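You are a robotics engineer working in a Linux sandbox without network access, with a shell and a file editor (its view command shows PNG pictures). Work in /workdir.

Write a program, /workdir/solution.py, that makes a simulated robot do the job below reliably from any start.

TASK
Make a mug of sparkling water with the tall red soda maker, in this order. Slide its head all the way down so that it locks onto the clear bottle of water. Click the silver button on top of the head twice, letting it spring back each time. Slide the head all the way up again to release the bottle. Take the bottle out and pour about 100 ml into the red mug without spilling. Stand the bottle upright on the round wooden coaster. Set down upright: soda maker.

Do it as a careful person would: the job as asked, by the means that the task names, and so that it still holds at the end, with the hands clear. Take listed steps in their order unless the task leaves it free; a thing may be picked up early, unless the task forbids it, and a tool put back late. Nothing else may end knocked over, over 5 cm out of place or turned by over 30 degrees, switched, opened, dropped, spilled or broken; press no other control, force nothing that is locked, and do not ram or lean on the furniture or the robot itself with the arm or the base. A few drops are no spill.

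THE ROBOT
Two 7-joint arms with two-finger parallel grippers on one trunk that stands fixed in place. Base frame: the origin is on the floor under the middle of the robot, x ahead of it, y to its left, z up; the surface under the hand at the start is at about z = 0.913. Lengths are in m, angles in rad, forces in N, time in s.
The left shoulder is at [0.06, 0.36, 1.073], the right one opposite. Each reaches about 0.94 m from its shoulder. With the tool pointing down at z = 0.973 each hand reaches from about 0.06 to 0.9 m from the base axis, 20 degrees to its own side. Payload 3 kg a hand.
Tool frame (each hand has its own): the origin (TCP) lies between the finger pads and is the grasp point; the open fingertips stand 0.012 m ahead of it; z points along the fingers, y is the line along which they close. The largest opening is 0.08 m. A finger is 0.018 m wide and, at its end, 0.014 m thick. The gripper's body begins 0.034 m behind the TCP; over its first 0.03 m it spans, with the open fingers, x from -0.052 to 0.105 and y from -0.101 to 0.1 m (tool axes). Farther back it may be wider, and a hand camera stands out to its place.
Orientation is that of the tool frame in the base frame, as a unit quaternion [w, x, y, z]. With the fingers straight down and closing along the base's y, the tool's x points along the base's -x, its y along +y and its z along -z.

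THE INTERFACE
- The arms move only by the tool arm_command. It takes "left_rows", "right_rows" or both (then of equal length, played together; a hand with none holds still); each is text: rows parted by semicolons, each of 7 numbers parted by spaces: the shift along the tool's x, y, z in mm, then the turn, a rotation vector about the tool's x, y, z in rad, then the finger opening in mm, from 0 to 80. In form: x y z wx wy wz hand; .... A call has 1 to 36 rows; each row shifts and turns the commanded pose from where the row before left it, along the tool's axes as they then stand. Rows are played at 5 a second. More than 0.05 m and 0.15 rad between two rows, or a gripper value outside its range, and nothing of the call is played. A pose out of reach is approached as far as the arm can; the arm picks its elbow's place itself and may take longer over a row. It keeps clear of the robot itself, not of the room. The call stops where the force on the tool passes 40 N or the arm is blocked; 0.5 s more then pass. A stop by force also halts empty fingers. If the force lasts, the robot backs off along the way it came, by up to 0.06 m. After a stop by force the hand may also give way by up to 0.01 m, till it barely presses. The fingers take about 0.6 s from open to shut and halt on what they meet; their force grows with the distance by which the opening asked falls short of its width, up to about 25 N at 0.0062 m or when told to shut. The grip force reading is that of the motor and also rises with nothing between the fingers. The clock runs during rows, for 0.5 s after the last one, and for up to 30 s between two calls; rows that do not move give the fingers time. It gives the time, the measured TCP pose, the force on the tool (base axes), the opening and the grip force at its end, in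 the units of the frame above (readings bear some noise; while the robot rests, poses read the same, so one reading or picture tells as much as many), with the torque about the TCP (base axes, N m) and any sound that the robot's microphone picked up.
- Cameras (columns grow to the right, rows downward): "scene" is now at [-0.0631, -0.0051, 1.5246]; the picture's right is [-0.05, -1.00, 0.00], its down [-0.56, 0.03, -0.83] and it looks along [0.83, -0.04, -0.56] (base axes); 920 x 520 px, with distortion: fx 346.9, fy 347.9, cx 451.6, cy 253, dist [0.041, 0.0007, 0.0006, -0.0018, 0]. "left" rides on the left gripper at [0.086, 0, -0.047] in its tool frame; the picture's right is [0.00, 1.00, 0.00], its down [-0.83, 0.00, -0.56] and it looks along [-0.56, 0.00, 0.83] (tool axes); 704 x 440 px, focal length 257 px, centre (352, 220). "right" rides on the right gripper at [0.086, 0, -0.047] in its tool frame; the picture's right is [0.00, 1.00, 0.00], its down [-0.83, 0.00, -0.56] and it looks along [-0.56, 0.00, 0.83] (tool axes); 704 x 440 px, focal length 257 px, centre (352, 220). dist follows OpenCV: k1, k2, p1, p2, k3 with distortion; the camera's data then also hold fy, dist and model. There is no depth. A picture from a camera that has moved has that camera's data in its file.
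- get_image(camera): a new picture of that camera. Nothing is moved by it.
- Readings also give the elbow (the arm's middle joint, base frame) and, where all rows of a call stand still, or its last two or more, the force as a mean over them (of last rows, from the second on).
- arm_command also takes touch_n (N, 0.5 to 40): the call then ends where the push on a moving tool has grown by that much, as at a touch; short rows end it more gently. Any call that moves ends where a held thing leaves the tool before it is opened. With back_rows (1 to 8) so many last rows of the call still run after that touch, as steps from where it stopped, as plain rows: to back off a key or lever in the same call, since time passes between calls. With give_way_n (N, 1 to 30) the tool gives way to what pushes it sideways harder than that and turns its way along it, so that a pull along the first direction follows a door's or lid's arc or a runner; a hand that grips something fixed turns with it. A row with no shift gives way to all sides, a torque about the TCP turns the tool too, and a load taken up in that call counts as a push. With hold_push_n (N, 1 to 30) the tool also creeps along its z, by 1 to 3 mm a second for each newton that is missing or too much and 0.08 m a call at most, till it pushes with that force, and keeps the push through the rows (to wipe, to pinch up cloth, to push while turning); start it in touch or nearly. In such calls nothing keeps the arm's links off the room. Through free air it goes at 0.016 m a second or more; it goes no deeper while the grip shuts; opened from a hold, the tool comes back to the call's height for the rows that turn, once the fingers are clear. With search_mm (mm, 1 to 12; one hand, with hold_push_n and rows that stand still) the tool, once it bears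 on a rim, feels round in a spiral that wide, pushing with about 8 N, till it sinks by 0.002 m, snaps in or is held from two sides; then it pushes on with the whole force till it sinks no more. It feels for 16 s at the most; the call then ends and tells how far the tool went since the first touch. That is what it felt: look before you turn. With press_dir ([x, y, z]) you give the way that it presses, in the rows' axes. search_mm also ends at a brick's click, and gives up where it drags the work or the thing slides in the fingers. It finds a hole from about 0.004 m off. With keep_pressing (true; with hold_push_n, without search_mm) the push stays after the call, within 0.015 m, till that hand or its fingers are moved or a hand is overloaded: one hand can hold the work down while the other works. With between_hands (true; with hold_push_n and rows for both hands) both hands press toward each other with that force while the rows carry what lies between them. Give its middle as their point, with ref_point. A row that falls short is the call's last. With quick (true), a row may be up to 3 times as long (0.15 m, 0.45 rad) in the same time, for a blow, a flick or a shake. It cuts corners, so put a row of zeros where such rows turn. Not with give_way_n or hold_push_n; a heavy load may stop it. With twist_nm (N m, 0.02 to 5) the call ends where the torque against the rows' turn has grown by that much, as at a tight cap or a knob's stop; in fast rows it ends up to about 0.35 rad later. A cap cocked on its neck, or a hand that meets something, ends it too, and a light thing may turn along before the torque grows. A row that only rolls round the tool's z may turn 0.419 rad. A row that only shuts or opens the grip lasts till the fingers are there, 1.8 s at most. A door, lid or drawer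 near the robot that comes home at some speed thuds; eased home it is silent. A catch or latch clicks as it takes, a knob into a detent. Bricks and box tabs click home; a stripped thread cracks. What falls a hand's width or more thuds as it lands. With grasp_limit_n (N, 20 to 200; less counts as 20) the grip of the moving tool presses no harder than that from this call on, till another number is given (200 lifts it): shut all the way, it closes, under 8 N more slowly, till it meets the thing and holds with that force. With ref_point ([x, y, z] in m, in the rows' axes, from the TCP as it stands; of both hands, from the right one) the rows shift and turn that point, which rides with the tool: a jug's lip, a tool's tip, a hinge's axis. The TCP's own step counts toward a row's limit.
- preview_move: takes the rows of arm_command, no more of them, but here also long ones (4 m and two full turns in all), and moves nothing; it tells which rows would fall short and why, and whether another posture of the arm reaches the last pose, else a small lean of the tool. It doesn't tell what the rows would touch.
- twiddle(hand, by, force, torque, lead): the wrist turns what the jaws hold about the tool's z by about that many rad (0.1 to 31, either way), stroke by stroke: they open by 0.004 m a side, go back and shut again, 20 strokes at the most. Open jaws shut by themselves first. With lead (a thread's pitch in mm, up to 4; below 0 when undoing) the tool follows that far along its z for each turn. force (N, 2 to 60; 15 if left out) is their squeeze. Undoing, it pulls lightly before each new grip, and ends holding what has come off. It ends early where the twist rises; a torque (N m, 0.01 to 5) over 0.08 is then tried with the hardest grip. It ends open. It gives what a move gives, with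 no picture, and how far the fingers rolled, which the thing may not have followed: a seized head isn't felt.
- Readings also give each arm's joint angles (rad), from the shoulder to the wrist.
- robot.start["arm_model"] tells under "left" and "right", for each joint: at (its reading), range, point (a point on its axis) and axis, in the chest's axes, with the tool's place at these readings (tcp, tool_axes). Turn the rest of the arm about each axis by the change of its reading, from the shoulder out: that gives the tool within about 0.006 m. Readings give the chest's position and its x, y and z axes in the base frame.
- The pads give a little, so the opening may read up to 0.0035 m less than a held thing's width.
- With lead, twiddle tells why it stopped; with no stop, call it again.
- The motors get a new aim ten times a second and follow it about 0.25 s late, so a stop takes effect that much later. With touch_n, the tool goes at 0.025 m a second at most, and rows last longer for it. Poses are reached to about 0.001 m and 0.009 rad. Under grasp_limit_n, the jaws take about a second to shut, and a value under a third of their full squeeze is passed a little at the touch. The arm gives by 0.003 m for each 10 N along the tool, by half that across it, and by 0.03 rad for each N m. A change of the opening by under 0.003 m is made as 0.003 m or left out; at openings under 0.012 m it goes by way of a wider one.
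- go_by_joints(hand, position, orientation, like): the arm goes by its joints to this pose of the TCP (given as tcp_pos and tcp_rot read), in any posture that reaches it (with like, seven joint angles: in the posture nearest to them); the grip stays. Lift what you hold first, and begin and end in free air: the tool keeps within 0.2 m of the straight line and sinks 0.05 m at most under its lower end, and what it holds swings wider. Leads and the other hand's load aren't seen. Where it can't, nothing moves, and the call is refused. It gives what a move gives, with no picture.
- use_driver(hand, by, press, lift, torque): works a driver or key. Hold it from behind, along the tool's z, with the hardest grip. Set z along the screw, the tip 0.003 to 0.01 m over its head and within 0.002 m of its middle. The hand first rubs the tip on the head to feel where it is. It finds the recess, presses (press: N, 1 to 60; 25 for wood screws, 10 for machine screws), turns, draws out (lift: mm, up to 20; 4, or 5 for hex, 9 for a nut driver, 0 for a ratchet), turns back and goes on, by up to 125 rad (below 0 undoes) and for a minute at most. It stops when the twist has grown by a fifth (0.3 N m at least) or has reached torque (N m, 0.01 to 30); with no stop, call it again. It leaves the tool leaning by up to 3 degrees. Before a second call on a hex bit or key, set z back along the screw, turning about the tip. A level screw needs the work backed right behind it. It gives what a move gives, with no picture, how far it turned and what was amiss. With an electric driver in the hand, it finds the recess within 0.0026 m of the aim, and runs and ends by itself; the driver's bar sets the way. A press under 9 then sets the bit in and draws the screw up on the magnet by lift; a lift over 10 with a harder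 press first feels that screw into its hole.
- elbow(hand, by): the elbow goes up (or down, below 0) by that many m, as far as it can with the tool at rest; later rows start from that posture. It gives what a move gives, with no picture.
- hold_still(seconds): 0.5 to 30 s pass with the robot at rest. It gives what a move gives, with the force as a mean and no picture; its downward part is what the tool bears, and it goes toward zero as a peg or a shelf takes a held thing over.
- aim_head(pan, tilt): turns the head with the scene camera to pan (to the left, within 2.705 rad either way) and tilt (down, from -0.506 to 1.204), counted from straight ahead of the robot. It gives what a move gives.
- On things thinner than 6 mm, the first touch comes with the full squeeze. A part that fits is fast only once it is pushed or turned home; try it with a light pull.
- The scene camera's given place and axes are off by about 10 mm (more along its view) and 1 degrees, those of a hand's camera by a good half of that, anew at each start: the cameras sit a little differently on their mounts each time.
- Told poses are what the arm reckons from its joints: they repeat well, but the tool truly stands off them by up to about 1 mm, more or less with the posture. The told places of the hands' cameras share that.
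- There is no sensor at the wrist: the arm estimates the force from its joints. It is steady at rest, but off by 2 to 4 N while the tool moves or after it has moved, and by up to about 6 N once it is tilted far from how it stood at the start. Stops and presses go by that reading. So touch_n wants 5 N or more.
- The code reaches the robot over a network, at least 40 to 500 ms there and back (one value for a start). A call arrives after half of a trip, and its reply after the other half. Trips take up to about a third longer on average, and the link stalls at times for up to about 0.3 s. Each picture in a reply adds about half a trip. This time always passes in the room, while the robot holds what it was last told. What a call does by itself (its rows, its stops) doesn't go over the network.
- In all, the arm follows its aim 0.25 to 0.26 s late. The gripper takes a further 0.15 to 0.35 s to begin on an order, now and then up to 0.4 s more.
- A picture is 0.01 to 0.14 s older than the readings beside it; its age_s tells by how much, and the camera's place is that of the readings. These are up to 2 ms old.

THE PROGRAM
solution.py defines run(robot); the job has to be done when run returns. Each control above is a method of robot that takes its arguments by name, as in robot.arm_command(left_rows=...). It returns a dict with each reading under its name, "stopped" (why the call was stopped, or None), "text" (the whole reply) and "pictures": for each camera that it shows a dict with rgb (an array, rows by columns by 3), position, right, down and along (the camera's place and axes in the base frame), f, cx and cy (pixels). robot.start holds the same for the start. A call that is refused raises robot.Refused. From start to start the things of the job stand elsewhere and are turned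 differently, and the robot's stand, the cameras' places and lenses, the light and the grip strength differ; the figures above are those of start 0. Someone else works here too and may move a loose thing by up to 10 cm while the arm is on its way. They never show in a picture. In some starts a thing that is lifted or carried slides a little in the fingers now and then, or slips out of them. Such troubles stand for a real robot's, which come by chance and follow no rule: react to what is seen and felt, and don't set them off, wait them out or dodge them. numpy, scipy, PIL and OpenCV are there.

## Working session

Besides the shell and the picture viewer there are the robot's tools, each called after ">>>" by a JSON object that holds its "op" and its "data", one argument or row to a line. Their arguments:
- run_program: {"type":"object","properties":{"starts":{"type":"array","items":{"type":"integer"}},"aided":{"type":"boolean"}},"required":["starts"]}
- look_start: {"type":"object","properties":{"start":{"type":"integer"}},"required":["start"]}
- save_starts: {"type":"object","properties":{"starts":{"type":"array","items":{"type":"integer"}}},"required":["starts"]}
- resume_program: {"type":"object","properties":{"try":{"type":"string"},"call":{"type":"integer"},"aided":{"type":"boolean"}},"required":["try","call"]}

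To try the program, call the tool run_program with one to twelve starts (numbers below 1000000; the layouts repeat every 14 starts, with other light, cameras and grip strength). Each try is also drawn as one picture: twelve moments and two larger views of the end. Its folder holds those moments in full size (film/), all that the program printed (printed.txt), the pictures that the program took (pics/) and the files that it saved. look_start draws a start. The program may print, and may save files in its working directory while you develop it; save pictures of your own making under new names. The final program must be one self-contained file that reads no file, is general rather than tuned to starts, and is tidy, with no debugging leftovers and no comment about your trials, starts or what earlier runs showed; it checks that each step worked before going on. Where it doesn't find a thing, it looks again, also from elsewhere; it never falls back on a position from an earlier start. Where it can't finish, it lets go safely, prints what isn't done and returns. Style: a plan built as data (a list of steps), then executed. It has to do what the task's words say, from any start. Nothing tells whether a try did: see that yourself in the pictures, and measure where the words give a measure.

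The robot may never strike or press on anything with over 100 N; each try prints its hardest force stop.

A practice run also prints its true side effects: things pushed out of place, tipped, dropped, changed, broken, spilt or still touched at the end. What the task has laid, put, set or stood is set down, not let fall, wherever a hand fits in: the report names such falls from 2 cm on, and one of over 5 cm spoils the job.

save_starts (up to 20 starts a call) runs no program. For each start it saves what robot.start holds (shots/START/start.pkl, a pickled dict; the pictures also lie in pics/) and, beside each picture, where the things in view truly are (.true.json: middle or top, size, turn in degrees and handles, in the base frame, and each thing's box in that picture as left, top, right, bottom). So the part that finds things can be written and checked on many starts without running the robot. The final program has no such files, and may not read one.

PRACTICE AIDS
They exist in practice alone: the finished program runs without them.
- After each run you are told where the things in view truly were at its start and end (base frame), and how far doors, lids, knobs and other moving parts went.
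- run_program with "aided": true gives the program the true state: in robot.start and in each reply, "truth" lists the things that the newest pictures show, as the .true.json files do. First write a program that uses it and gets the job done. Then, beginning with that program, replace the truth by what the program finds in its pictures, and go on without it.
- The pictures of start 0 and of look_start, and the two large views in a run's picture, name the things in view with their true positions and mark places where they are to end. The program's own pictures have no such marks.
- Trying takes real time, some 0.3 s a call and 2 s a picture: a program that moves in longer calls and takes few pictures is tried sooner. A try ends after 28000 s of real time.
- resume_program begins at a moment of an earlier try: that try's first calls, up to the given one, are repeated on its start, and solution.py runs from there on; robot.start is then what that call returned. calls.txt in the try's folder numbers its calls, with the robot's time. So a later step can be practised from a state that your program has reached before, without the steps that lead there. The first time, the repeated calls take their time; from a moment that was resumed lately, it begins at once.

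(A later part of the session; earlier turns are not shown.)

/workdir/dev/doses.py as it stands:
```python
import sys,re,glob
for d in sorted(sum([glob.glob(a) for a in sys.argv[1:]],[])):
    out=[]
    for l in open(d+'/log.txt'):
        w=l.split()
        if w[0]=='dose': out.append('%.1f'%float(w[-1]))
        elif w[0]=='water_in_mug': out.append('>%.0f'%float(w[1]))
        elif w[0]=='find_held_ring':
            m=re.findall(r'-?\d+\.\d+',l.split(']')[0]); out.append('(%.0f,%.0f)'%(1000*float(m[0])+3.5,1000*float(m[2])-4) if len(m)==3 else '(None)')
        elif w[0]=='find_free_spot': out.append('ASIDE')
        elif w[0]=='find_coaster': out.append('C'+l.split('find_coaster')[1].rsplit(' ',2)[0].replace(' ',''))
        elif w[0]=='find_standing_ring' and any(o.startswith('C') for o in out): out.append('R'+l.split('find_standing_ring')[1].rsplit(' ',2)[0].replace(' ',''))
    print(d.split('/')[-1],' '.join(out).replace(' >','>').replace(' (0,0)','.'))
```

>>> {"op": "run_program", "data": {
  "starts": [30,40,42,43,44,45,46,47,48,49,54,55]
}}

```text
start 30: the program ran to its end; ended at 168 s after 98 calls; force stops 0; side effects: none; picture: runs/027_start30/film.png
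truly, at the start (base frame, m): soda maker head middle [0.786, 0.03, 1.266], slid to 0.0 (shut 0.0, open 0.083); soda maker button middle [0.78, 0.03, 1.297], slid to -0.0 (shut 0.0, open 0.004); soda maker bottle middle [0.78, 0.03, 1.043], turned -90.0 degrees; mug middle [0.246, -0.196, 0.961], turned -107.0 degrees; coaster middle [0.433, 0.327, 0.916], turned -115.0 degrees; coffee mill hopper middle [0.81, -0.22, 1.171], turned -90.0 degrees; coffee mill crank middle [0.81, -0.348, 1.038], turned to -0.0 degrees (shut 0.0, open 360.0); coffee bean jar middle [0.62, -0.46, 0.973], turned -90.0 degrees; grounds cup middle [0.57, -0.25, 0.938], turned -90.0 degrees; teaspoon middle [0.558, -0.37, 0.918], turned -82.0 degrees; ground coffee glass middle [0.76, -0.43, 0.951], turned -90.0 degrees; mug middle [0.529, -0.593, 0.961], turned -130.0 degrees; water pitcher middle [0.564, -0.087, 0.998], turned -110.0 degrees; coffee mill middle [0.83, -0.227, 1.029], turned -90.0 degrees
truly, at the end (base frame, m): soda maker head middle [0.786, 0.03, 1.266], slid to 0.0 (shut 0.0, open 0.083); soda maker button middle [0.78, 0.03, 1.297], slid to -0.0 (shut 0.0, open 0.004); soda maker bottle middle [0.435, 0.329, 1.029], turned -35.0 degrees; mug middle [0.246, -0.196, 0.961], turned -107.0 degrees; coaster middle [0.433, 0.327, 0.916], turned -115.0 degrees; citrus press lever middle [0.822, 0.26, 1.316], turned to -75.0 degrees (shut -75.0, open 0.0)
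truly, parts that move: soda maker head slides from 0 (shut) to 83 (open) mm: 0 at the start, 0 to 83 on the way, 0 at the end; soda maker button slides from 0 (shut) to 4 (open) mm: -0 at the start, -0 to 3.7 on the way, -0 at the end; coffee mill crank turns from 0 (shut) to 360 (open) degrees: -0 at the start, -0 to -0 on the way, -0 at the end; citrus press lever turns from -75 (shut) to 0 (open) degrees: -75 at the start, -75 to -75 on the way, -75 at the end; waffle iron switch turns from 0 (shut) to 38 (open) degrees: 0 at the start, 0 to 0 on the way, 0 at the end; waffle iron lid turns from 0 (shut) to 100 (open) degrees: -0 at the start, -0 to -0 on the way, -0 at the end
The mug holds about 99 ml.
Done.

start 40: the program ran to its end; ended at 219 s after 122 calls; force stops 0; side effects: soda bottle tipped; spilled 239 ml or g; soda bottle was dropped, not set down; something was spilt; picture: runs/027_start40/film.png
truly, at the start (base frame, m): soda maker head middle [0.786, -0.17, 1.266], slid to 0.0 (shut 0.0, open 0.083); soda maker button middle [0.78, -0.17, 1.297], slid to -0.0 (shut 0.0, open 0.004); soda maker bottle middle [0.78, -0.17, 1.043], turned -90.0 degrees; mug middle [0.418, -0.091, 0.961], turned 0.0 degrees; coaster middle [0.368, 0.04, 0.916], turned 3.0 degrees; batter jug middle [0.541, 0.443, 0.973], turned -120.0 degrees; waffle iron lid middle [0.768, 0.36, 0.995], turned to -0.0 degrees (shut 0.0, open 100.0); waffle iron switch middle [0.634, 0.339, 0.935], turned to 0.0 degrees (shut 0.0, open 38.0); citrus press lever middle [0.822, 0.06, 1.316], turned to -75.0 degrees (shut -75.0, open 0.0); lemon half middle [0.54, 0.25, 0.931], turned -90.0 degrees; water filter tap middle [0.774, 0.63, 1.094], turned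 to -0.0 degrees (shut 0.0, open 38.0); waffle iron middle [0.772, 0.36, 0.945], turned -90.0 degrees; water glass middle [0.57, 0.6, 0.963], turned -90.0 degrees; orange half middle [0.56, 0.16, 0.931], turned -90.0 degrees; filter tank middle [0.883, 0.63, 1.158], turned -90.0 degrees
truly, at the end (base frame, m): soda maker head middle [0.786, -0.17, 1.266], slid to 0.0001 (shut 0.0, open 0.083); soda maker button middle [0.78, -0.17, 1.297], slid to -0.0 (shut 0.0, open 0.004); soda maker bottle middle [0.428, -0.225, 0.953], turned -43.0 degrees; mug middle [0.413, -0.09, 0.961], turned 2.0 degrees; coaster middle [0.368, 0.04, 0.916], turned 3.0 degrees; press glass middle [0.571, -0.043, 0.956], turned -82.0 degrees; citrus press lever middle [0.822, 0.06, 1.316], turned to -75.0 degrees (shut -75.0, open 0.0); orange half middle [0.55, 0.07, 0.931], turned -90.0 degrees
truly, parts that move: soda maker head slides from 0 (shut) to 83 (open) mm: 0 at the start, 0 to 83 on the way, 0.1 at the end; soda maker button slides from 0 (shut) to 4 (open) mm: -0 at the start, -0 to 4 on the way, -0 at the end; waffle iron lid turns from 0 (shut) to 100 (open) degrees: -0 at the start, -0 to -0 on the way, -0 at the end; waffle iron switch turns from 0 (shut) to 38 (open) degrees: 0 at the start, 0 to 0 on the way, 0 at the end; citrus press lever turns from -75 (shut) to 0 (open) degrees: -75 at the start, -75 to -75 on the way, -75 at the end; water filter tap turns from 0 (shut) to 38 (open) degrees: -0 at the start, -0 to -0 on the way, -0 at the end; coffee mill crank turns from 0 (shut) to 360 (open) degrees: -0 at the start, -0 to -0 on the way, -0 at the end
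Trouble with "pour about 100 ml into the mug": the arm was stopped: stopped in row 7 (left hand): the held thing left the tool; the commanded pose is now the measured one.
Trouble with "pour about 100 ml into the mug": the bottle is not to be seen standing.
Trouble with "pour about 100 ml into the mug": the bottle is not to be seen standing.
Trouble with "pour about 100 ml into the mug": the bottle is not to be seen standing.
Trouble with "pour about 100 ml into the mug": the bottle is not to be seen standing.
Trouble with "pour about 100 ml into the mug": the bottle is not to be seen standing.
Trouble with "pour about 100 ml into the mug": the bottle is not to be seen standing.
Trouble with "pour about 100 ml into the mug": the bottle is not to be seen standing.
Not done: pour about 100 ml into the mug; stand the bottle on the coaster; take the hand away and see that the soda maker stands upright.

start 42: the program ran to its end; ended at 180 s after 98 calls; force stops 0; side effects: none; picture: runs/027_start42/film.png
truly, at the start (base frame, m): soda maker head middle [0.786, -0.17, 1.266], slid to 0.0 (shut 0.0, open 0.083); soda maker button middle [0.78, -0.17, 1.297], slid to -0.0 (shut 0.0, open 0.004); soda maker bottle middle [0.78, -0.17, 1.043], turned -90.0 degrees; mug middle [0.342, -0.189, 0.961], turned -87.0 degrees; coaster middle [0.415, 0.179, 0.916], turned -32.0 degrees; batter jug middle [0.54, 0.444, 0.973], turned -120.0 degrees; waffle iron lid middle [0.768, 0.36, 0.995], turned to -0.0 degrees (shut 0.0, open 100.0); waffle iron switch middle [0.634, 0.339, 0.935], turned to 0.0 degrees (shut 0.0, open 38.0); citrus press lever middle [0.822, 0.06, 1.316], turned to -75.0 degrees (shut -75.0, open 0.0); lemon half middle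 [0.54, 0.25, 0.931], turned -90.0 degrees; water filter tap middle [0.774, 0.63, 1.094], turned to -0.0 degrees (shut 0.0, open 38.0); waffle iron middle [0.771, 0.36, 0.945], turned -90.0 degrees; water glass middle [0.57, 0.6, 0.963], turned -90.0 degrees; orange half middle [0.56, 0.16, 0.931], turned -90.0 degrees; filter tank middle [0.883, 0.63, 1.158], turned -90.0 degrees
truly, at the end (base frame, m): soda maker head middle [0.786, -0.17, 1.266], slid to 0.0 (shut 0.0, open 0.083); soda maker button middle [0.78, -0.17, 1.297], slid to -0.0 (shut 0.0, open 0.004); soda maker bottle middle [0.414, 0.178, 1.029], turned -29.0 degrees; mug middle [0.342, -0.189, 0.961], turned -87.0 degrees; coaster middle [0.415, 0.179, 0.916], turned -32.0 degrees; batter jug middle [0.54, 0.444, 0.973], turned -120.0 degrees; citrus press lever middle [0.822, 0.06, 1.316], turned to -75.0 degrees (shut -75.0, open 0.0)
truly, parts that move: soda maker head slides from 0 (shut) to 83 (open) mm: 0 at the start, 0 to 83 on the way, 0 at the end; soda maker button slides from 0 (shut) to 4 (open) mm: -0 at the start, -0 to 3.7 on the way, -0 at the end; waffle iron lid turns from 0 (shut) to 100 (open) degrees: -0 at the start, -0 to -0 on the way, -0 at the end; waffle iron switch turns from 0 (shut) to 38 (open) degrees: 0 at the start, 0 to 0 on the way, 0 at the end; citrus press lever turns from -75 (shut) to 0 (open) degrees: -75 at the start, -75 to -75 on the way, -75 at the end; water filter tap turns from 0 (shut) to 38 (open) degrees: -0 at the start, -0 to -0 on the way, -0 at the end; coffee mill crank turns from 0 (shut) to 360 (open) degrees: -0 at the start, -0 to -0 on the way, -0 at the end
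The mug holds about 99 ml.
Done.

start 43: the program ran to its end; ended at 171 s after 99 calls; force stops 0; side effects: none; picture: runs/027_start43/film.png
truly, at the start (base frame, m): soda maker head middle [0.786, -0.07, 1.266], slid to 0.0 (shut 0.0, open 0.083); soda maker button middle [0.78, -0.07, 1.297], slid to -0.0 (shut 0.0, open 0.004); soda maker bottle middle [0.78, -0.07, 1.043], turned -90.0 degrees; mug middle [0.295, -0.211, 0.961], turned -58.0 degrees; coaster middle [0.412, 0.222, 0.916], turned 157.0 degrees
truly, at the end (base frame, m): soda maker head middle [0.786, -0.07, 1.266], slid to 0.0 (shut 0.0, open 0.083); soda maker button middle [0.78, -0.07, 1.297], slid to -0.0 (shut 0.0, open 0.004); soda maker bottle middle [0.415, 0.22, 1.029], turned -58.0 degrees; mug middle [0.295, -0.211, 0.961], turned -58.0 degrees; coaster middle [0.412, 0.222, 0.916], turned 157.0 degrees; citrus press lever middle [0.822, 0.16, 1.316], turned to -75.0 degrees (shut -75.0, open 0.0)
truly, parts that move: soda maker head slides from 0 (shut) to 83 (open) mm: 0 at the start, 0 to 83 on the way, 0 at the end; soda maker button slides from 0 (shut) to 4 (open) mm: -0 at the start, -0 to 4 on the way, -0 at the end; citrus press lever turns from -75 (shut) to 0 (open) degrees: -75 at the start, -75 to -75 on the way, -75 at the end; coffee mill crank turns from 0 (shut) to 360 (open) degrees: -0 at the start, -0 to -0 on the way, -0 at the end; waffle iron switch turns from 0 (shut) to 38 (open) degrees: 0 at the start, 0 to 0 on the way, 0 at the end
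The mug holds about 99 ml.
Done.

start 44: the program ran to its end; ended at 173 s after 98 calls; force stops 0; side effects: none; picture: runs/027_start44/film.png
truly, at the start (base frame, m): soda maker head middle [0.786, 0.03, 1.266], slid to 0.0 (shut 0.0, open 0.083); soda maker button middle [0.78, 0.03, 1.297], slid to -0.0 (shut 0.0, open 0.004); soda maker bottle middle [0.78, 0.03, 1.043], turned -90.0 degrees; mug middle [0.246, -0.196, 0.961], turned -107.0 degrees; coaster middle [0.433, 0.327, 0.916], turned -115.0 degrees; coffee mill hopper middle [0.81, -0.22, 1.171], turned -90.0 degrees; coffee mill crank middle [0.81, -0.348, 1.038], turned to -0.0 degrees (shut 0.0, open 360.0); coffee bean jar middle [0.62, -0.46, 0.973], turned -90.0 degrees; grounds cup middle [0.57, -0.25, 0.938], turned -90.0 degrees; teaspoon middle [0.558, -0.37, 0.918], turned -82.0 degrees; ground coffee glass middle [0.76, -0.43, 0.951], turned -90.0 degrees; mug middle [0.529, -0.593, 0.961], turned -130.0 degrees; water pitcher middle [0.564, -0.087, 0.998], turned -110.0 degrees; coffee mill middle [0.83, -0.227, 1.029], turned -90.0 degrees
truly, at the end (base frame, m): soda maker head middle [0.786, 0.03, 1.266], slid to 0.0 (shut 0.0, open 0.083); soda maker button middle [0.78, 0.03, 1.297], slid to -0.0 (shut 0.0, open 0.004); soda maker bottle middle [0.432, 0.325, 1.029], turned -37.0 degrees; mug middle [0.246, -0.196, 0.961], turned -107.0 degrees; coaster middle [0.433, 0.327, 0.916], turned -115.0 degrees; citrus press lever middle [0.822, 0.26, 1.316], turned to -75.0 degrees (shut -75.0, open 0.0)
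truly, parts that move: soda maker head slides from 0 (shut) to 83 (open) mm: 0 at the start, 0 to 83 on the way, 0 at the end; soda maker button slides from 0 (shut) to 4 (open) mm: -0 at the start, -0 to 3.7 on the way, -0 at the end; coffee mill crank turns from 0 (shut) to 360 (open) degrees: -0 at the start, -0 to -0 on the way, -0 at the end; citrus press lever turns from -75 (shut) to 0 (open) degrees: -75 at the start, -75 to -75 on the way, -75 at the end; waffle iron switch turns from 0 (shut) to 38 (open) degrees: 0 at the start, 0 to 0 on the way, 0 at the end; waffle iron lid turns from 0 (shut) to 100 (open) degrees: -0 at the start, -0 to -0 on the way, -0 at the end
The mug holds about 103 ml.
Done.

start 45: the program ran to its end; ended at 150 s after 98 calls; force stops 0; side effects: none; picture: runs/027_start45/film.png
truly, at the start (base frame, m): soda maker head middle [0.786, 0.23, 1.266], slid to 0.0 (shut 0.0, open 0.083); soda maker button middle [0.78, 0.23, 1.297], slid to -0.0 (shut 0.0, open 0.004); soda maker bottle middle [0.78, 0.23, 1.043], turned -90.0 degrees; mug middle [0.392, 0.078, 0.961], turned 169.0 degrees; coaster middle [0.431, 0.328, 0.916], turned 172.0 degrees; mug middle [0.529, -0.393, 0.961], turned -130.0 degrees; coffee bean jar middle [0.62, -0.26, 0.973], turned -90.0 degrees; sponge middle [0.67, -0.4, 0.929]; coffee mill crank middle [0.81, -0.148, 1.038], turned to -0.0 degrees (shut 0.0, open 360.0); ground coffee glass middle [0.76, -0.23, 0.951], turned -90.0 degrees; teaspoon middle [0.558, -0.17, 0.918], turned -82.0 degrees; coffee mill hopper middle [0.81, -0.02, 1.171], turned -90.0 degrees
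truly, at the end (base frame, m): soda maker head middle [0.786, 0.23, 1.266], slid to 0.0 (shut 0.0, open 0.083); soda maker button middle [0.78, 0.23, 1.297], slid to -0.0 (shut 0.0, open 0.004); soda maker bottle middle [0.433, 0.325, 1.029], turned -31.0 degrees; mug middle [0.392, 0.078, 0.961], turned 169.0 degrees; coaster middle [0.431, 0.328, 0.916], turned 172.0 degrees; citrus press lever middle [0.822, 0.46, 1.316], turned to -75.0 degrees (shut -75.0, open 0.0); press glass middle [0.56, 0.36, 0.956], turned -90.0 degrees
truly, parts that move: soda maker head slides from 0 (shut) to 83 (open) mm: 0 at the start, 0 to 83 on the way, 0 at the end; soda maker button slides from 0 (shut) to 4 (open) mm: -0 at the start, -0 to 3.7 on the way, -0 at the end; coffee mill crank turns from 0 (shut) to 360 (open) degrees: -0 at the start, -0 to -0 on the way, -0 at the end; citrus press lever turns from -75 (shut) to 0 (open) degrees: -75 at the start, -75 to -75 on the way, -75 at the end
The mug holds about 99 ml.
Done.

start 46: the program ran to its end; ended at 171 s after 98 calls; force stops 0; side effects: none; picture: runs/027_start46/film.png
truly, at the start (base frame, m): soda maker head middle [0.836, -0.02, 1.266], slid to 0.0 (shut 0.0, open 0.083); soda maker button middle [0.83, -0.02, 1.297], slid to -0.0 (shut 0.0, open 0.004); soda maker bottle middle [0.83, -0.02, 1.043], turned -90.0 degrees; mug middle [0.34, -0.337, 0.961], turned -67.0 degrees; coaster middle [0.363, 0.103, 0.916], turned -95.0 degrees
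truly, at the end (base frame, m): soda maker head middle [0.836, -0.02, 1.266], slid to 0.0 (shut 0.0, open 0.083); soda maker button middle [0.83, -0.02, 1.297], slid to -0.0 (shut 0.0, open 0.004); soda maker bottle middle [0.365, 0.101, 1.029], turned -80.0 degrees; mug middle [0.34, -0.337, 0.961], turned -67.0 degrees; coaster middle [0.363, 0.103, 0.916], turned -95.0 degrees; citrus press lever middle [0.872, 0.21, 1.316], turned to -75.0 degrees (shut -75.0, open 0.0)
truly, parts that move: soda maker head slides from 0 (shut) to 83 (open) mm: 0 at the start, 0 to 83 on the way, 0 at the end; soda maker button slides from 0 (shut) to 4 (open) mm: -0 at the start, -0 to 4 on the way, -0 at the end; citrus press lever turns from -75 (shut) to 0 (open) degrees: -75 at the start, -75 to -75 on the way, -75 at the end; coffee mill crank turns from 0 (shut) to 360 (open) degrees: -0 at the start, -0 to -0 on the way, -0 at the end
The mug holds about 101 ml.
Done.

start 47: the program ran to its end; ended at 197 s after 126 calls; force stops 0; side effects: none; picture: runs/027_start47/film.png
truly, at the start (base frame, m): soda maker head middle [0.786, -0.07, 1.266], slid to 0.0 (shut 0.0, open 0.083); soda maker button middle [0.78, -0.07, 1.297], slid to -0.0 (shut 0.0, open 0.004); soda maker bottle middle [0.78, -0.07, 1.043], turned -90.0 degrees; mug middle [0.303, -0.231, 0.961], turned 175.0 degrees; coaster middle [0.254, -0.019, 0.916], turned -155.0 degrees
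truly, at the end (base frame, m): soda maker head middle [0.786, -0.07, 1.266], slid to 0.0 (shut 0.0, open 0.083); soda maker button middle [0.78, -0.07, 1.297], slid to -0.0 (shut 0.0, open 0.004); soda maker bottle middle [0.258, -0.022, 1.029], turned -106.0 degrees; mug middle [0.303, -0.231, 0.961], turned 175.0 degrees; coaster middle [0.254, -0.019, 0.916], turned -155.0 degrees; citrus press lever middle [0.822, 0.16, 1.316], turned to -75.0 degrees (shut -75.0, open 0.0)
truly, parts that move: soda maker head slides from 0 (shut) to 83 (open) mm: 0 at the start, 0 to 83 on the way, 0 at the end; soda maker button slides from 0 (shut) to 4 (open) mm: -0 at the start, -0 to 3.6 on the way, -0 at the end; citrus press lever turns from -75 (shut) to 0 (open) degrees: -75 at the start, -75 to -75 on the way, -75 at the end; coffee mill crank turns from 0 (shut) to 360 (open) degrees: -0 at the start, -0 to -0 on the way, -0 at the end
Trouble with "pour about 100 ml into the mug": the bottle has slid in the fingers.
The mug holds about 101 ml.
Done.

start 48: the program ran to its end; ended at 210 s after 111 calls; force stops 0; side effects: none; picture: runs/027_start48/film.png
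truly, at the start (base frame, m): soda maker head middle [0.786, -0.17, 1.266], slid to 0.0 (shut 0.0, open 0.083); soda maker button middle [0.78, -0.17, 1.297], slid to -0.0 (shut 0.0, open 0.004); soda maker bottle middle [0.78, -0.17, 1.043], turned -90.0 degrees; mug middle [0.387, -0.292, 0.961], turned 166.0 degrees; coaster middle [0.382, 0.167, 0.916], turned 177.0 degrees; batter jug middle [0.541, 0.443, 0.973], turned -120.0 degrees; waffle iron lid middle [0.768, 0.36, 0.995], turned to -0.0 degrees (shut 0.0, open 100.0); waffle iron switch middle [0.634, 0.339, 0.935], turned to 0.0 degrees (shut 0.0, open 38.0); citrus press lever middle [0.822, 0.06, 1.316], turned to -75.0 degrees (shut -75.0, open 0.0); lemon half middle [0.54, 0.25, 0.931], turned -90.0 degrees; water filter tap middle [0.774, 0.63, 1.094], turned to -0.0 degrees (shut 0.0, open 38.0); waffle iron middle [0.772, 0.36, 0.945], turned -90.0 degrees; water glass middle [0.57, 0.6, 0.963], turned -90.0 degrees; orange half middle [0.56, 0.16, 0.931], turned -90.0 degrees; filter tank middle [0.883, 0.63, 1.158], turned -90.0 degrees
truly, at the end (base frame, m): soda maker head middle [0.786, -0.171, 1.266], slid to 0.0 (shut 0.0, open 0.083); soda maker button middle [0.78, -0.171, 1.297], slid to -0.0 (shut 0.0, open 0.004); soda maker bottle middle [0.383, 0.168, 1.029], turned -29.0 degrees; mug middle [0.387, -0.292, 0.961], turned 166.0 degrees; coaster middle [0.382, 0.167, 0.916], turned 177.0 degrees; batter jug middle [0.541, 0.443, 0.973], turned -120.0 degrees; citrus press lever middle [0.822, 0.06, 1.316], turned to -75.0 degrees (shut -75.0, open 0.0)
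truly, parts that move: soda maker head slides from 0 (shut) to 83 (open) mm: 0 at the start, 0 to 83 on the way, 0 at the end; soda maker button slides from 0 (shut) to 4 (open) mm: -0 at the start, -0 to 3.5 on the way, -0 at the end; waffle iron lid turns from 0 (shut) to 100 (open) degrees: -0 at the start, -0 to -0 on the way, -0 at the end; waffle iron switch turns from 0 (shut) to 38 (open) degrees: 0 at the start, 0 to 0 on the way, 0 at the end; citrus press lever turns from -75 (shut) to 0 (open) degrees: -75 at the start, -75 to -75 on the way, -75 at the end; water filter tap turns from 0 (shut) to 38 (open) degrees: -0 at the start, -0 to -0 on the way, -0 at the end; coffee mill crank turns from 0 (shut) to 360 (open) degrees: -0 at the start, -0 to -0 on the way, -0 at the end
The mug holds about 96 ml.
Done.

start 49: the program ran to its end; ended at 182 s after 95 calls; force stops 0; side effects: none; picture: runs/027_start49/film.png
truly, at the start (base frame, m): soda maker head middle [0.786, -0.07, 1.266], slid to 0.0 (shut 0.0, open 0.083); soda maker button middle [0.78, -0.07, 1.297], slid to -0.0 (shut 0.0, open 0.004); soda maker bottle middle [0.78, -0.07, 1.043], turned -90.0 degrees; mug middle [0.272, -0.131, 0.961], turned 152.0 degrees; coaster middle [0.331, 0.146, 0.916], turned -98.0 degrees; citrus press lever middle [0.822, 0.16, 1.316], turned to -75.0 degrees (shut -75.0, open 0.0); waffle iron lid middle [0.768, 0.46, 0.995], turned to -0.0 degrees (shut 0.0, open 100.0); lemon half middle [0.54, 0.35, 0.931], turned -90.0 degrees; waffle iron switch middle [0.634, 0.439, 0.935], turned to 0.0 degrees (shut 0.0, open 38.0); batter jug middle [0.54, 0.544, 0.973], turned -120.0 degrees; orange half middle [0.56, 0.26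, 0.931], turned -90.0 degrees; orange half middle [0.55, 0.17, 0.931], turned -90.0 degrees; waffle iron middle [0.771, 0.46, 0.945], turned -90.0 degrees
truly, at the end (base frame, m): soda maker head middle [0.786, -0.07, 1.266], slid to 0.0 (shut 0.0, open 0.083); soda maker button middle [0.78, -0.07, 1.297], slid to -0.0 (shut 0.0, open 0.004); soda maker bottle middle [0.332, 0.143, 1.029], turned -60.0 degrees; mug middle [0.272, -0.131, 0.961], turned 152.0 degrees; coaster middle [0.331, 0.146, 0.916], turned -98.0 degrees; citrus press lever middle [0.822, 0.16, 1.316], turned to -75.0 degrees (shut -75.0, open 0.0)
truly, parts that move: soda maker head slides from 0 (shut) to 83 (open) mm: 0 at the start, 0 to 83 on the way, 0 at the end; soda maker button slides from 0 (shut) to 4 (open) mm: -0 at the start, -0 to 3.6 on the way, -0 at the end; citrus press lever turns from -75 (shut) to 0 (open) degrees: -75 at the start, -75 to -75 on the way, -75 at the end; waffle iron lid turns from 0 (shut) to 100 (open) degrees: -0 at the start, -0 to -0 on the way, -0 at the end; waffle iron switch turns from 0 (shut) to 38 (open) degrees: 0 at the start, 0 to 0 on the way, 0 at the end; coffee mill crank turns from 0 (shut) to 360 (open) degrees: -0 at the start, -0 to -0 on the way, -0 at the end
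The mug holds about 92 ml.
Done.

start 54: the program ran to its end; ended at 157 s after 98 calls; force stops 0; side effects: none; picture: runs/027_start54/film.png
truly, at the start (base frame, m): soda maker head middle [0.786, -0.17, 1.266], slid to 0.0 (shut 0.0, open 0.083); soda maker button middle [0.78, -0.17, 1.297], slid to -0.0 (shut 0.0, open 0.004); soda maker bottle middle [0.78, -0.17, 1.043], turned -90.0 degrees; mug middle [0.418, -0.091, 0.961], turned 0.0 degrees; coaster middle [0.368, 0.04, 0.916], turned 3.0 degrees; batter jug middle [0.54, 0.444, 0.973], turned -120.0 degrees; waffle iron lid middle [0.768, 0.36, 0.995], turned to -0.0 degrees (shut 0.0, open 100.0); waffle iron switch middle [0.634, 0.339, 0.935], turned to 0.0 degrees (shut 0.0, open 38.0); citrus press lever middle [0.822, 0.06, 1.316], turned to -75.0 degrees (shut -75.0, open 0.0); lemon half middle [0.54, 0.25, 0.931], turned -90.0 degrees; water filter tap middle [0.774, 0.63, 1.094], turned to -0.0 degrees (shut 0.0, open 38.0); waffle iron middle [0.771, 0.36, 0.945], turned -90.0 degrees; water glass middle [0.57, 0.6, 0.963], turned -90.0 degrees; orange half middle [0.56, 0.16, 0.931], turned -90.0 degrees; filter tank middle [0.883, 0.63, 1.158], turned -90.0 degrees
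truly, at the end (base frame, m): soda maker head middle [0.786, -0.17, 1.266], slid to 0.0 (shut 0.0, open 0.083); soda maker button middle [0.78, -0.17, 1.297], slid to -0.0 (shut 0.0, open 0.004); soda maker bottle middle [0.365, 0.04, 1.029], turned -62.0 degrees; mug middle [0.418, -0.091, 0.961], turned 0.0 degrees; coaster middle [0.368, 0.04, 0.916], turned 3.0 degrees; batter jug middle [0.54, 0.444, 0.973], turned -120.0 degrees; citrus press lever middle [0.822, 0.06, 1.316], turned to -75.0 degrees (shut -75.0, open 0.0)
truly, parts that move: soda maker head slides from 0 (shut) to 83 (open) mm: 0 at the start, 0 to 83 on the way, 0 at the end; soda maker button slides from 0 (shut) to 4 (open) mm: -0 at the start, -0 to 3.5 on the way, -0 at the end; waffle iron lid turns from 0 (shut) to 100 (open) degrees: -0 at the start, -0 to -0 on the way, -0 at the end; waffle iron switch turns from 0 (shut) to 38 (open) degrees: 0 at the start, 0 to 0 on the way, 0 at the end; citrus press lever turns from -75 (shut) to 0 (open) degrees: -75 at the start, -75 to -75 on the way, -75 at the end; water filter tap turns from 0 (shut) to 38 (open) degrees: -0 at the start, -0 to -0 on the way, -0 at the end; coffee mill crank turns from 0 (shut) to 360 (open) degrees: -0 at the start, -0 to -0 on the way, -0 at the end
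The mug holds about 103 ml.
Done.

start 55: the program ran to its end; ended at 175 s after 98 calls; force stops 0; side effects: none; picture: runs/027_start55/film.png
truly, at the start (base frame, m): soda maker head middle [0.836, 0.08, 1.266], slid to 0.0 (shut 0.0, open 0.083); soda maker button middle [0.83, 0.08, 1.297], slid to -0.0 (shut 0.0, open 0.004); soda maker bottle middle [0.83, 0.08, 1.043], turned -90.0 degrees; mug middle [0.423, -0.173, 0.961], turned 18.0 degrees; coaster middle [0.465, 0.073, 0.916], turned 76.0 degrees
truly, at the end (base frame, m): soda maker head middle [0.836, 0.08, 1.266], slid to 0.0 (shut 0.0, open 0.083); soda maker button middle [0.83, 0.08, 1.297], slid to -0.0 (shut 0.0, open 0.004); soda maker bottle middle [0.466, 0.074, 1.029], turned -99.0 degrees; mug middle [0.423, -0.173, 0.961], turned 18.0 degrees; coaster middle [0.465, 0.073, 0.916], turned 76.0 degrees; citrus press lever middle [0.872, 0.31, 1.316], turned to -75.0 degrees (shut -75.0, open 0.0)
truly, parts that move: soda maker head slides from 0 (shut) to 83 (open) mm: 0 at the start, 0 to 83 on the way, 0 at the end; soda maker button slides from 0 (shut) to 4 (open) mm: -0 at the start, -0 to 3.6 on the way, -0 at the end; citrus press lever turns from -75 (shut) to 0 (open) degrees: -75 at the start, -75 to -75 on the way, -75 at the end; coffee mill crank turns from 0 (shut) to 360 (open) degrees: -0 at the start, -0 to -0 on the way, -0 at the end
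The mug holds about 99 ml.
Done.
```

```bash
cd /workdir/runs; cut -c1-220 027_start40/log.txt | sed -n '45,125p'; python ../dev/doses.py '027*'; grep -l leant 027*/printed.txt
```

```text
92.0 take_bottle>pick_up>grasp [0.7619, -0.1648, 1.1422] F [-1.0, 0.0, -6.0] 0.0798 0.0 
    find_standing_ring [0.7813, -0.17, 1.1383] 0.1s 
94.3 take_bottle>pick_up>grasp [0.7774, -0.1686, 1.142] F [-1.0, 1.0, -5.0] 0.0798 0.0 
96.5 take_bottle>pick_up>grasp>grip [0.7772, -0.1688, 1.1417] F [-2.0, 0.0, -5.0] 0.0496 32.1 
98.2 take_bottle>pick_up [0.778, -0.1688, 1.1503] F [-1.0, 0.0, -12.0] 0.0496 32.1 
    find_held_ring [-0.0025, 0.0, 0.003] 0.2s 
102.2 take_bottle [0.64, -0.1707, 1.1506] F [-1.0, -1.0, -9.0] 0.0494 31.5 
104.7 take_bottle>survey>carry [0.6411, -0.1713, 1.3284] F [-2.0, -1.0, -10.0] 0.0494 31.8 
105.9 take_bottle>survey>carry [0.6408, -0.1713, 1.3283] F [-2.0, -0.0, -10.0] 0.0494 31.2 
111.0 pour>carry [0.5045, -0.057, 1.3292] F [-2.0, -0.0, -4.0] 0.0 22.9 ['heard: thud', 'stopped in row 7 (left hand): the held thing left the tool; the comman']
112.8 pour>pick_up>grip [0.5045, -0.057, 1.3292] F [-2.0, -0.0, -4.0] 0.08 0.1 
115.9 pour>pick_up>sight_bottle [0.4071, -0.0288, 1.1421] F [-0.0, -0.0, -3.0] 0.08 0.1 
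    find_bottle None 1.6s 
119.3 pour>pick_up>sight_bottle [0.4072, -0.0288, 1.1422] F [-0.0, -0.0, -3.0] 0.08 0.2 
    find_bottle None 1.2s 
122.8 pour>pick_up>sight_bottle [0.4074, -0.0291, 1.1825] F [-1.0, 1.0, -5.0] 0.08 0.1 
    find_bottle None 1.8s 
126.9 pour>pick_up>sight_bottle [0.407, -0.029, 1.1425] F [-0.0, 1.0, -4.0] 0.08 0.1 
    find_bottle None 0.9s 
129.7 pour>pick_up>grip [0.4068, -0.0291, 1.1426] F [-0.0, 0.0, -4.0] 0.08 0.2 
130.8 pour>pick_up>sight_bottle [0.4068, -0.0291, 1.1426] F [-0.0, 0.0, -4.0] 0.08 0.0 
    find_bottle None 1.3s 
133.9 pour>pick_up>sight_bottle [0.4068, -0.0291, 1.1426] F [-0.0, 1.0, -4.0] 0.08 0.1 
    find_bottle None 0.9s 
137.0 pour>pick_up>sight_bottle [0.407, -0.0293, 1.1821] F [-1.0, 1.0, -6.0] 0.08 0.0 
    find_bottle None 1.1s 
140.3 pour>pick_up>sight_bottle [0.4072, -0.0293, 1.142] F [-1.0, 0.0, -4.0] 0.08 0.0 
    find_bottle None 1.4s 
143.5 pour>pick_up>grip [0.4074, -0.0293, 1.1423] F [-1.0, 0.0, -4.0] 0.08 0.0 
144.6 pour>pick_up>sight_bottle [0.4074, -0.0293, 1.1423] F [-1.0, 0.0, -4.0] 0.08 0.1 
    find_bottle None 1.1s 
147.5 pour>pick_up>sight_bottle [0.4074, -0.0293, 1.1423] F [-1.0, 0.0, -4.0] 0.08 0.1 
    find_bottle None 1.1s 
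150.9 pour>pick_up>sight_bottle [0.4072, -0.0289, 1.182] F [-2.0, 1.0, -6.0] 0.08 0.1 
    find_bottle None 1.3s 
154.4 pour>pick_up>sight_bottle [0.407, -0.0294, 1.1421] F [-2.0, 0.0, -4.0] 0.08 0.0 
    find_bottle None 1.6s 
157.9 pour>pick_up>grip [0.4072, -0.0294, 1.1422] F [-2.0, 0.0, -4.0] 0.08 0.1 
159.1 pour>pick_up>sight_bottle [0.4072, -0.0294, 1.1422] F [-2.0, 0.0, -4.0] 0.08 0.0 
    find_bottle None 1.5s 
162.4 pour>pick_up>sight_bottle [0.4072, -0.0294, 1.1422] F [-2.0, 0.0, -4.0] 0.08 0.0 
    find_bottle None 2.1s 
166.7 pour>pick_up>sight_bottle [0.4077, -0.0294, 1.1824] F [-1.0, 1.0, -6.0] 0.08 0.0 
    find_bottle None 1.5s 
170.3 pour>pick_up>sight_bottle [0.4073, -0.0282, 1.142] F [-1.0, 0.0, -4.0] 0.08 0.1 
    find_bottle None 1.9s 
174.0 pour>pick_up>grip [0.4068, -0.0286, 1.1424] F [-1.0, 1.0, -4.0] 0.08 0.1 
175.2 pour>pick_up>sight_bottle [0.4068, -0.0286, 1.1424] F [-1.0, 1.0, -4.0] 0.08 0.1 
    find_bottle None 1.2s 
178.2 pour>pick_up>sight_bottle [0.4068, -0.0286, 1.1424] F [-1.0, 1.0, -4.0] 0.08 0.0 
    find_bottle None 1.5s 
182.1 pour>pick_up>sight_bottle [0.4071, -0.0287, 1.182] F [-0.0, 1.0, -7.0] 0.08 0.2 
    find_bottle None 1.0s 
185.4 pour>pick_up>sight_bottle [0.4071, -0.0287, 1.1421] F [-1.0, 1.0, -4.0] 0.08 0.0 
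    find_bottle None 1.6s 
188.8 pour>pick_up>grip [0.4072, -0.0287, 1.1424] F [-1.0, 1.0, -4.0] 0.08 0.0 
190.0 pour>pick_up>sight_bottle [0.4072, -0.0287, 1.1424] F [-1.0, 1.0, -4.0] 0.08 0.0 
    find_bottle None 1.1s 
192.9 pour>pick_up>sight_bottle [0.4072, -0.0287, 1.1424] F [-1.0, 1.0, -4.0] 0.08 0.1 
    find_bottle None 1.3s 
196.4 pour>pick_up>sight_bottle [0.4071, -0.0288, 1.1822] F [-2.0, 1.0, -6.0] 0.08 0.0 
    find_bottle None 1.0s 
199.7 pour>pick_up>sight_bottle [0.407, -0.0288, 1.1417] F [-1.0, -0.0, -4.0] 0.08 0.2 
    find_bottle None 1.3s 
202.8 pour>pick_up>grip [0.4072, -0.0288, 1.142] F [-1.0, -0.0, -4.0] 0.08 0.0 
204.0 pour>pick_up>sight_bottle [0.4072, -0.0288, 1.142] F [-1.0, -0.0, -4.0] 0.08 0.1 
    find_bottle None 1.4s 
207.2 pour>pick_up>sight_bottle [0.4072, -0.0288, 1.142] F [-1.0, -0.0, -4.0] 0.08 0.1 
    find_bottle None 1.0s 
210.4 pour>pick_up>sight_bottle [0.4071, -0.029, 1.1824] F [-1.0, -1.0, -6.0] 0.08 0.1 
    find_bottle None 1.8s 
214.4 pour>pick_up>sight_bottle [0.4068, -0.029, 1.142] F [-1.0, 0.0, -4.0] 0.08 0.1 
    find_bottle None 1.6s 
219.1 let_go>withdraw [0.407, -0.0293, 1.3286] F [-0.0, 1.0, -7.0] 0.08 0.1 
027_start30 (0,0) (-1,0) (1,-1) (1,-1) 80.0>0 (1,-1) 82.0>0 (1,-1) 84.0>22 (1,-1) 86.0>76 (-2,0) 86.2>99 (-2,0) C[0.4332,0.3274,0.919] R[0.4363,0.3289,1.1243] C[0.4336,0.3286,0.919]
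027_start40 (1,-1)
027_start42 (1,0). (0,-1) (1,-1) 80.0>0 (1,-1) 82.0>0 (1,-1) 84.0>19 (2,-1) 86.0>76 (1,-1) 86.2>99 (1,0) C[0.414,0.1775,0.919] R[0.4143,0.1783,1.1243] C[0.4153,0.1793,0.919]
027_start43 (-3,1) (-2,1) (-3,1) (-3,1) 80.0>0 (-3,1) 82.0>0 (-3,1) 84.0>24 (-3,1) 86.0>81 (-3,1) 85.9>99 (-2,1) C[0.4124,0.2236,0.919] R[0.4161,0.2202,1.1243] C[0.4129,0.2239,0.919]
027_start44 (2,-1) (1,-1) (0,-1) (1,-1) 80.0>0 (0,-1) 82.0>0 (-1,-1) 84.0>0 (1,-1) 86.0>60 (0,-1) 86.9>103 (-1,-2) C[0.4324,0.3269,0.919] R[0.4321,0.3255,1.1243] C[0.4329,0.3286,0.919]
027_start45 (1,0) (1,0).. 80.0>0 (-1,0) 82.0>0 (-1,0) 84.0>19 (-1,0) 86.0>76 (-1,0) 86.2>99 (-3,1) C[0.4316,0.3273,0.919] R[0.4341,0.3251,1.1243] C[0.4316,0.3286,0.919]
027_start46 (0,1) (0,1) (-2,1) (-2,1) 80.0>0 (-1,1) 82.0>0 (-1,1) 84.0>26 (-1,1) 86.0>85 (-3,1) 85.6>101 (0,1) C[0.3649,0.1034,0.919] R[0.3652,0.1009,1.1243] C[0.365,0.1039,0.919]
027_start47 (0,0) (-7,1) ASIDE (1,0) (-2,1).. 80.0>0 (-2,0) 82.0>0 (-2,0) 84.0>0 (-3,0) 86.0>0 (-3,0) 88.0>26 (-3,0) 90.0>42 (-3,1) 92.0>81 (-4,1) 92.2>101 (-4,0) C[0.2538,-0.02,0.919] R[0.2591,-0.0225,1.1243] C[0.255,-0.0199,0.919]
027_start48 (-1,-1) (-3,-1) (2,-1) (2,-1) 80.0>0 (2,-1) 82.0>0 (-1,-1) 84.0>33 (0,-1) 86.0>96 (-1,-1) C[0.3835,0.1685,0.919] R[0.3789,0.1757,1.1243] C[0.3838,0.1689,0.919] R[0.3799,0.1757,1.1243]. R[0.3834,0.1681,1.1243] C[0.384,0.1686,0.919]
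027_start49 (2,0) (-1,1).. 80.0>0. 82.0>0. 84.0>35. 86.0>92 (-1,1) C[0.3314,0.1462,0.919] R[0.3326,0.1425,1.1243] C[0.332,0.1466,0.919]
027_start54 (-1,0) (-1,0) (-3,0) (0,-1) 80.0>0 (1,-1) 82.0>0 (2,-1) 84.0>26 (2,-1) 86.0>83 (2,-1) 85.8>103. C[0.3666,0.0408,0.919] R[0.3643,0.0391,1.1243] C[0.3688,0.0408,0.919]
027_start55 (-1,1) (-1,1) (3,0) (2,0) 80.0>0 (-1,1) 82.0>0 (2,0) 84.0>1 (-1,1) 86.0>62 (-1,1) 86.8>99 (0,1) C[0.4646,0.0737,0.919] R[0.4659,0.074,1.1243] C[0.4655,0.0739,0.919]
```

View /workdir/runs/027_start40/film.png

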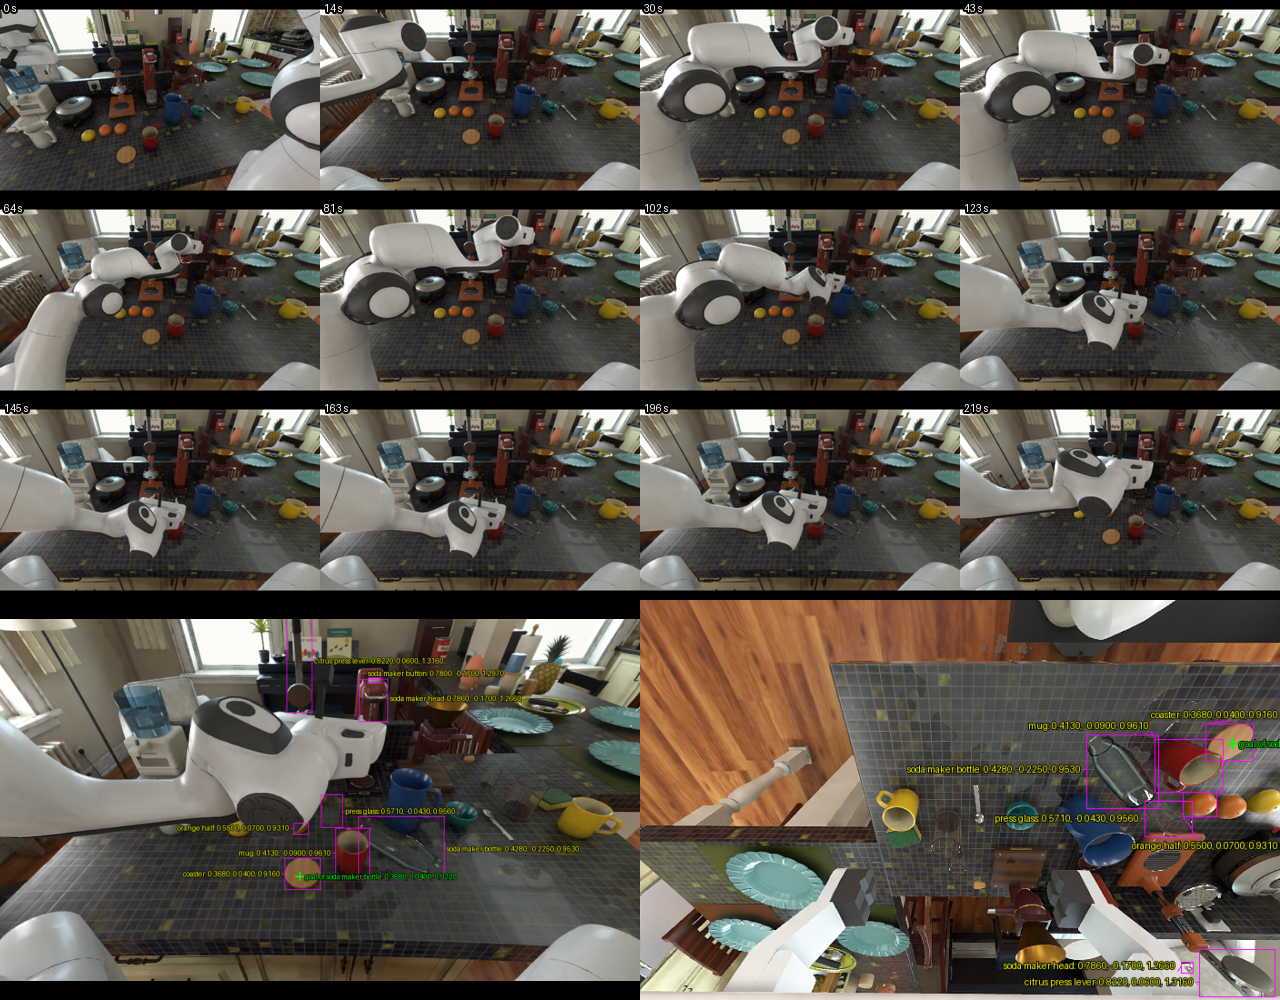

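```bash
cd /workdir/runs; ls | tr '\n' ' ' | tail -c 900; echo; for r in 020_start29 020_start32; do echo == $r; head -c 600 $r/printed.txt | head -5; grep -n -A9 "pick_up" $r/log.txt | cut -c1-200 | sed -n '1,22p'; done
```

```text
_start2 003_start2 004_start2 005_start7 006_start7 007_start7 008_start7 009_start0 009_start1 009_start10 009_start11 009_start12 009_start2 009_start3 009_start4 009_start5 009_start6 009_start8 009_start9 010_start1 011_start1 012_start1 013_start1 014_start1 015_start14 015_start15 015_start16 015_start17 015_start18 015_start19 016_start15 017_start15 018_start16 018_start17 018_start18 018_start19 018_start20 018_start21 018_start22 018_start23 018_start24 018_start25 018_start26 018_start27 019_start16 020_start28 020_start29 020_start31 020_start32 020_start33 020_start34 020_start35 020_start36 020_start37 020_start38 020_start39 020_start41 021_start29 022_start28 022_start29 022_start32 023_start29 024_start32 025_start29 026_start32 027_start30 027_start40 027_start42 027_start43 027_start44 027_start45 027_start46 027_start47 027_start48 027_start49 027_start54 027_start55 
== 020_start29
Trouble with "slide the head down onto the bottle": the fingers missed the handle.
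Trouble with "take the bottle out": the arm was stopped: stopped in row 6 (left hand): the held thing left the tool; the commanded pose is now the measured one.
Trouble with "pour about 100 ml into the mug": no water comes.
Trouble with "pour about 100 ml into the mug": the bottle finds no ground.
Trouble with "pour about 100 ml into the mug": the bottle finds no ground.
52:78.0 take_bottle>pick_up>grip [0.6387, -0.0693, 1.2018] F [-2.0, -1.0, 4.0] 0.0801 
53:79.4 take_bottle>pick_up [0.6741, -0.1032, 1.1419] F [-2.0, -1.0, 4.0] 0.0801 
54-    find_standing_ring [0.7789, -0.0695, 1.1378] 0.1s 
55:81.4 take_bottle>pick_up [0.7602, -0.076, 1.1414] F [-2.0, -1.0, 4.0] 0.0801 
56-    find_standing_ring [0.7789, -0.0685, 1.1383] 0.1s 
57:82.9 take_bottle>pick_up [0.776, -0.07, 1.1416] F [-2.0, -1.0, 4.0] 0.0801 
58:84.8 take_bottle>pick_up>grip [0.7757, -0.0705, 1.1419] F [-2.0, -2.0, 4.0] 0.0493 
59:86.1 take_bottle>pick_up [0.7762, -0.07, 1.1498] F [-2.0, -2.0, -3.0] 0.0493 
60-87.9 take_bottle [0.6968, -0.0696, 1.1504] F [-1.0, -1.0, 4.0] 0.0 ['stopped in row 6 (left hand): the held thing left the tool; the comman']
61-89.3 take_bottle [0.6388, -0.0692, 1.1502] F [-1.0, -0.0, 3.0] 0.0 
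62-91.6 take_bottle>survey>carry [0.6388, -0.0692, 1.3285] F [-2.0, -1.0, 2.0] 0.0 
63-92.4 take_bottle>survey>carry [0.6387, -0.0691, 1.3283] F [-1.0, -2.0, 2.0] 0.0 
64-97.3 pour>carry [0.3043, -0.0583, 1.3279] F [-2.0, -1.0, 4.0] 0.0 
65-98.5 pour>carry [0.3048, -0.0581, 1.2615] F [-2.0, -2.0, 5.0] 0.0 
66-    find_held_ring None 0.2s 
67-102.4 pour>fill_mug [0.2418, -0.0909, 1.2363] F [-0.0, -1.0, 5.0] 0.0 
68-    follow_mug [0.2858, -0.1974, 1.0076] 0.0s 
== 020_start32
Trouble with "take the bottle out": the arm was stopped: stopped in row 7 (left hand): the held thing left the tool; the commanded pose is now the measured one.
Trouble with "pour about 100 ml into the mug": no water comes.
Trouble with "pour about 100 ml into the mug": no water comes.
Trouble with "pour about 100 ml into the mug": a pose is out of reach.
Trouble with "pour about 100 ml into the mug": a pose is out of reach.
42:66.2 take_bottle>pick_up>grip [0.6922, -0.0206, 1.2014] F [-1.0, 0.0, -1.0] 0.0801 
43:67.5 take_bottle>pick_up [0.7274, -0.0547, 1.1412] F [-1.0, 0.0, -0.0] 0.0801 
44-    find_standing_ring [0.8344, -0.0206, 1.1373] 0.1s 
45:69.2 take_bottle>pick_up [0.8171, -0.0266, 1.1408] F [-1.0, -0.0, -1.0] 0.0801 
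46-    find_standing_ring [0.8309, -0.0206, 1.1383] 0.1s 
47:70.4 take_bottle>pick_up [0.8269, -0.0212, 1.1414] F [-2.0, -0.0, -1.0] 0.0801 
48:72.2 take_bottle>pick_up>grip [0.8264, -0.0213, 1.1427] F [-1.0, -1.0, 2.0] 0.0495 
49:74.1 take_bottle>pick_up [0.8272, -0.0205, 1.1515] F [-1.0, 1.0, -6.0] 0.0495 
50-76.0 take_bottle [0.7337, -0.0201, 1.1514] F [-1.0, -0.0, -1.0] 0.0 ['stopped in row 7 (left hand): the held thing left the tool; the comman']
51-77.9 take_bottle [0.6916, -0.0206, 1.1512] F [0.0, 1.0, -1.0] 0.0 
52-80.1 take_bottle>survey>carry [0.692, -0.0206, 1.3273] F [-1.0, -0.0, -1.0] 0.0 
53-80.8 take_bottle>survey>carry [0.6918, -0.0206, 1.3272] F [-1.0, -1.0, -1.0] 0.0 
54-85.8 pour>carry [0.3531, -0.2053, 1.3275] F [-0.0, 1.0, -2.0] 0.0 
55-86.9 pour>carry [0.3536, -0.2049, 1.2616] F [0.0, -1.0, -1.0] 0.0 
56-    find_held_ring None 0.2s 
57-90.6 pour>fill_mug [0.2902, -0.2385, 1.2365] F [-1.0, 1.0, -1.0] 0.0 
58-    follow_mug [0.3339, -0.3233, 1.0091] 0.0s 
```

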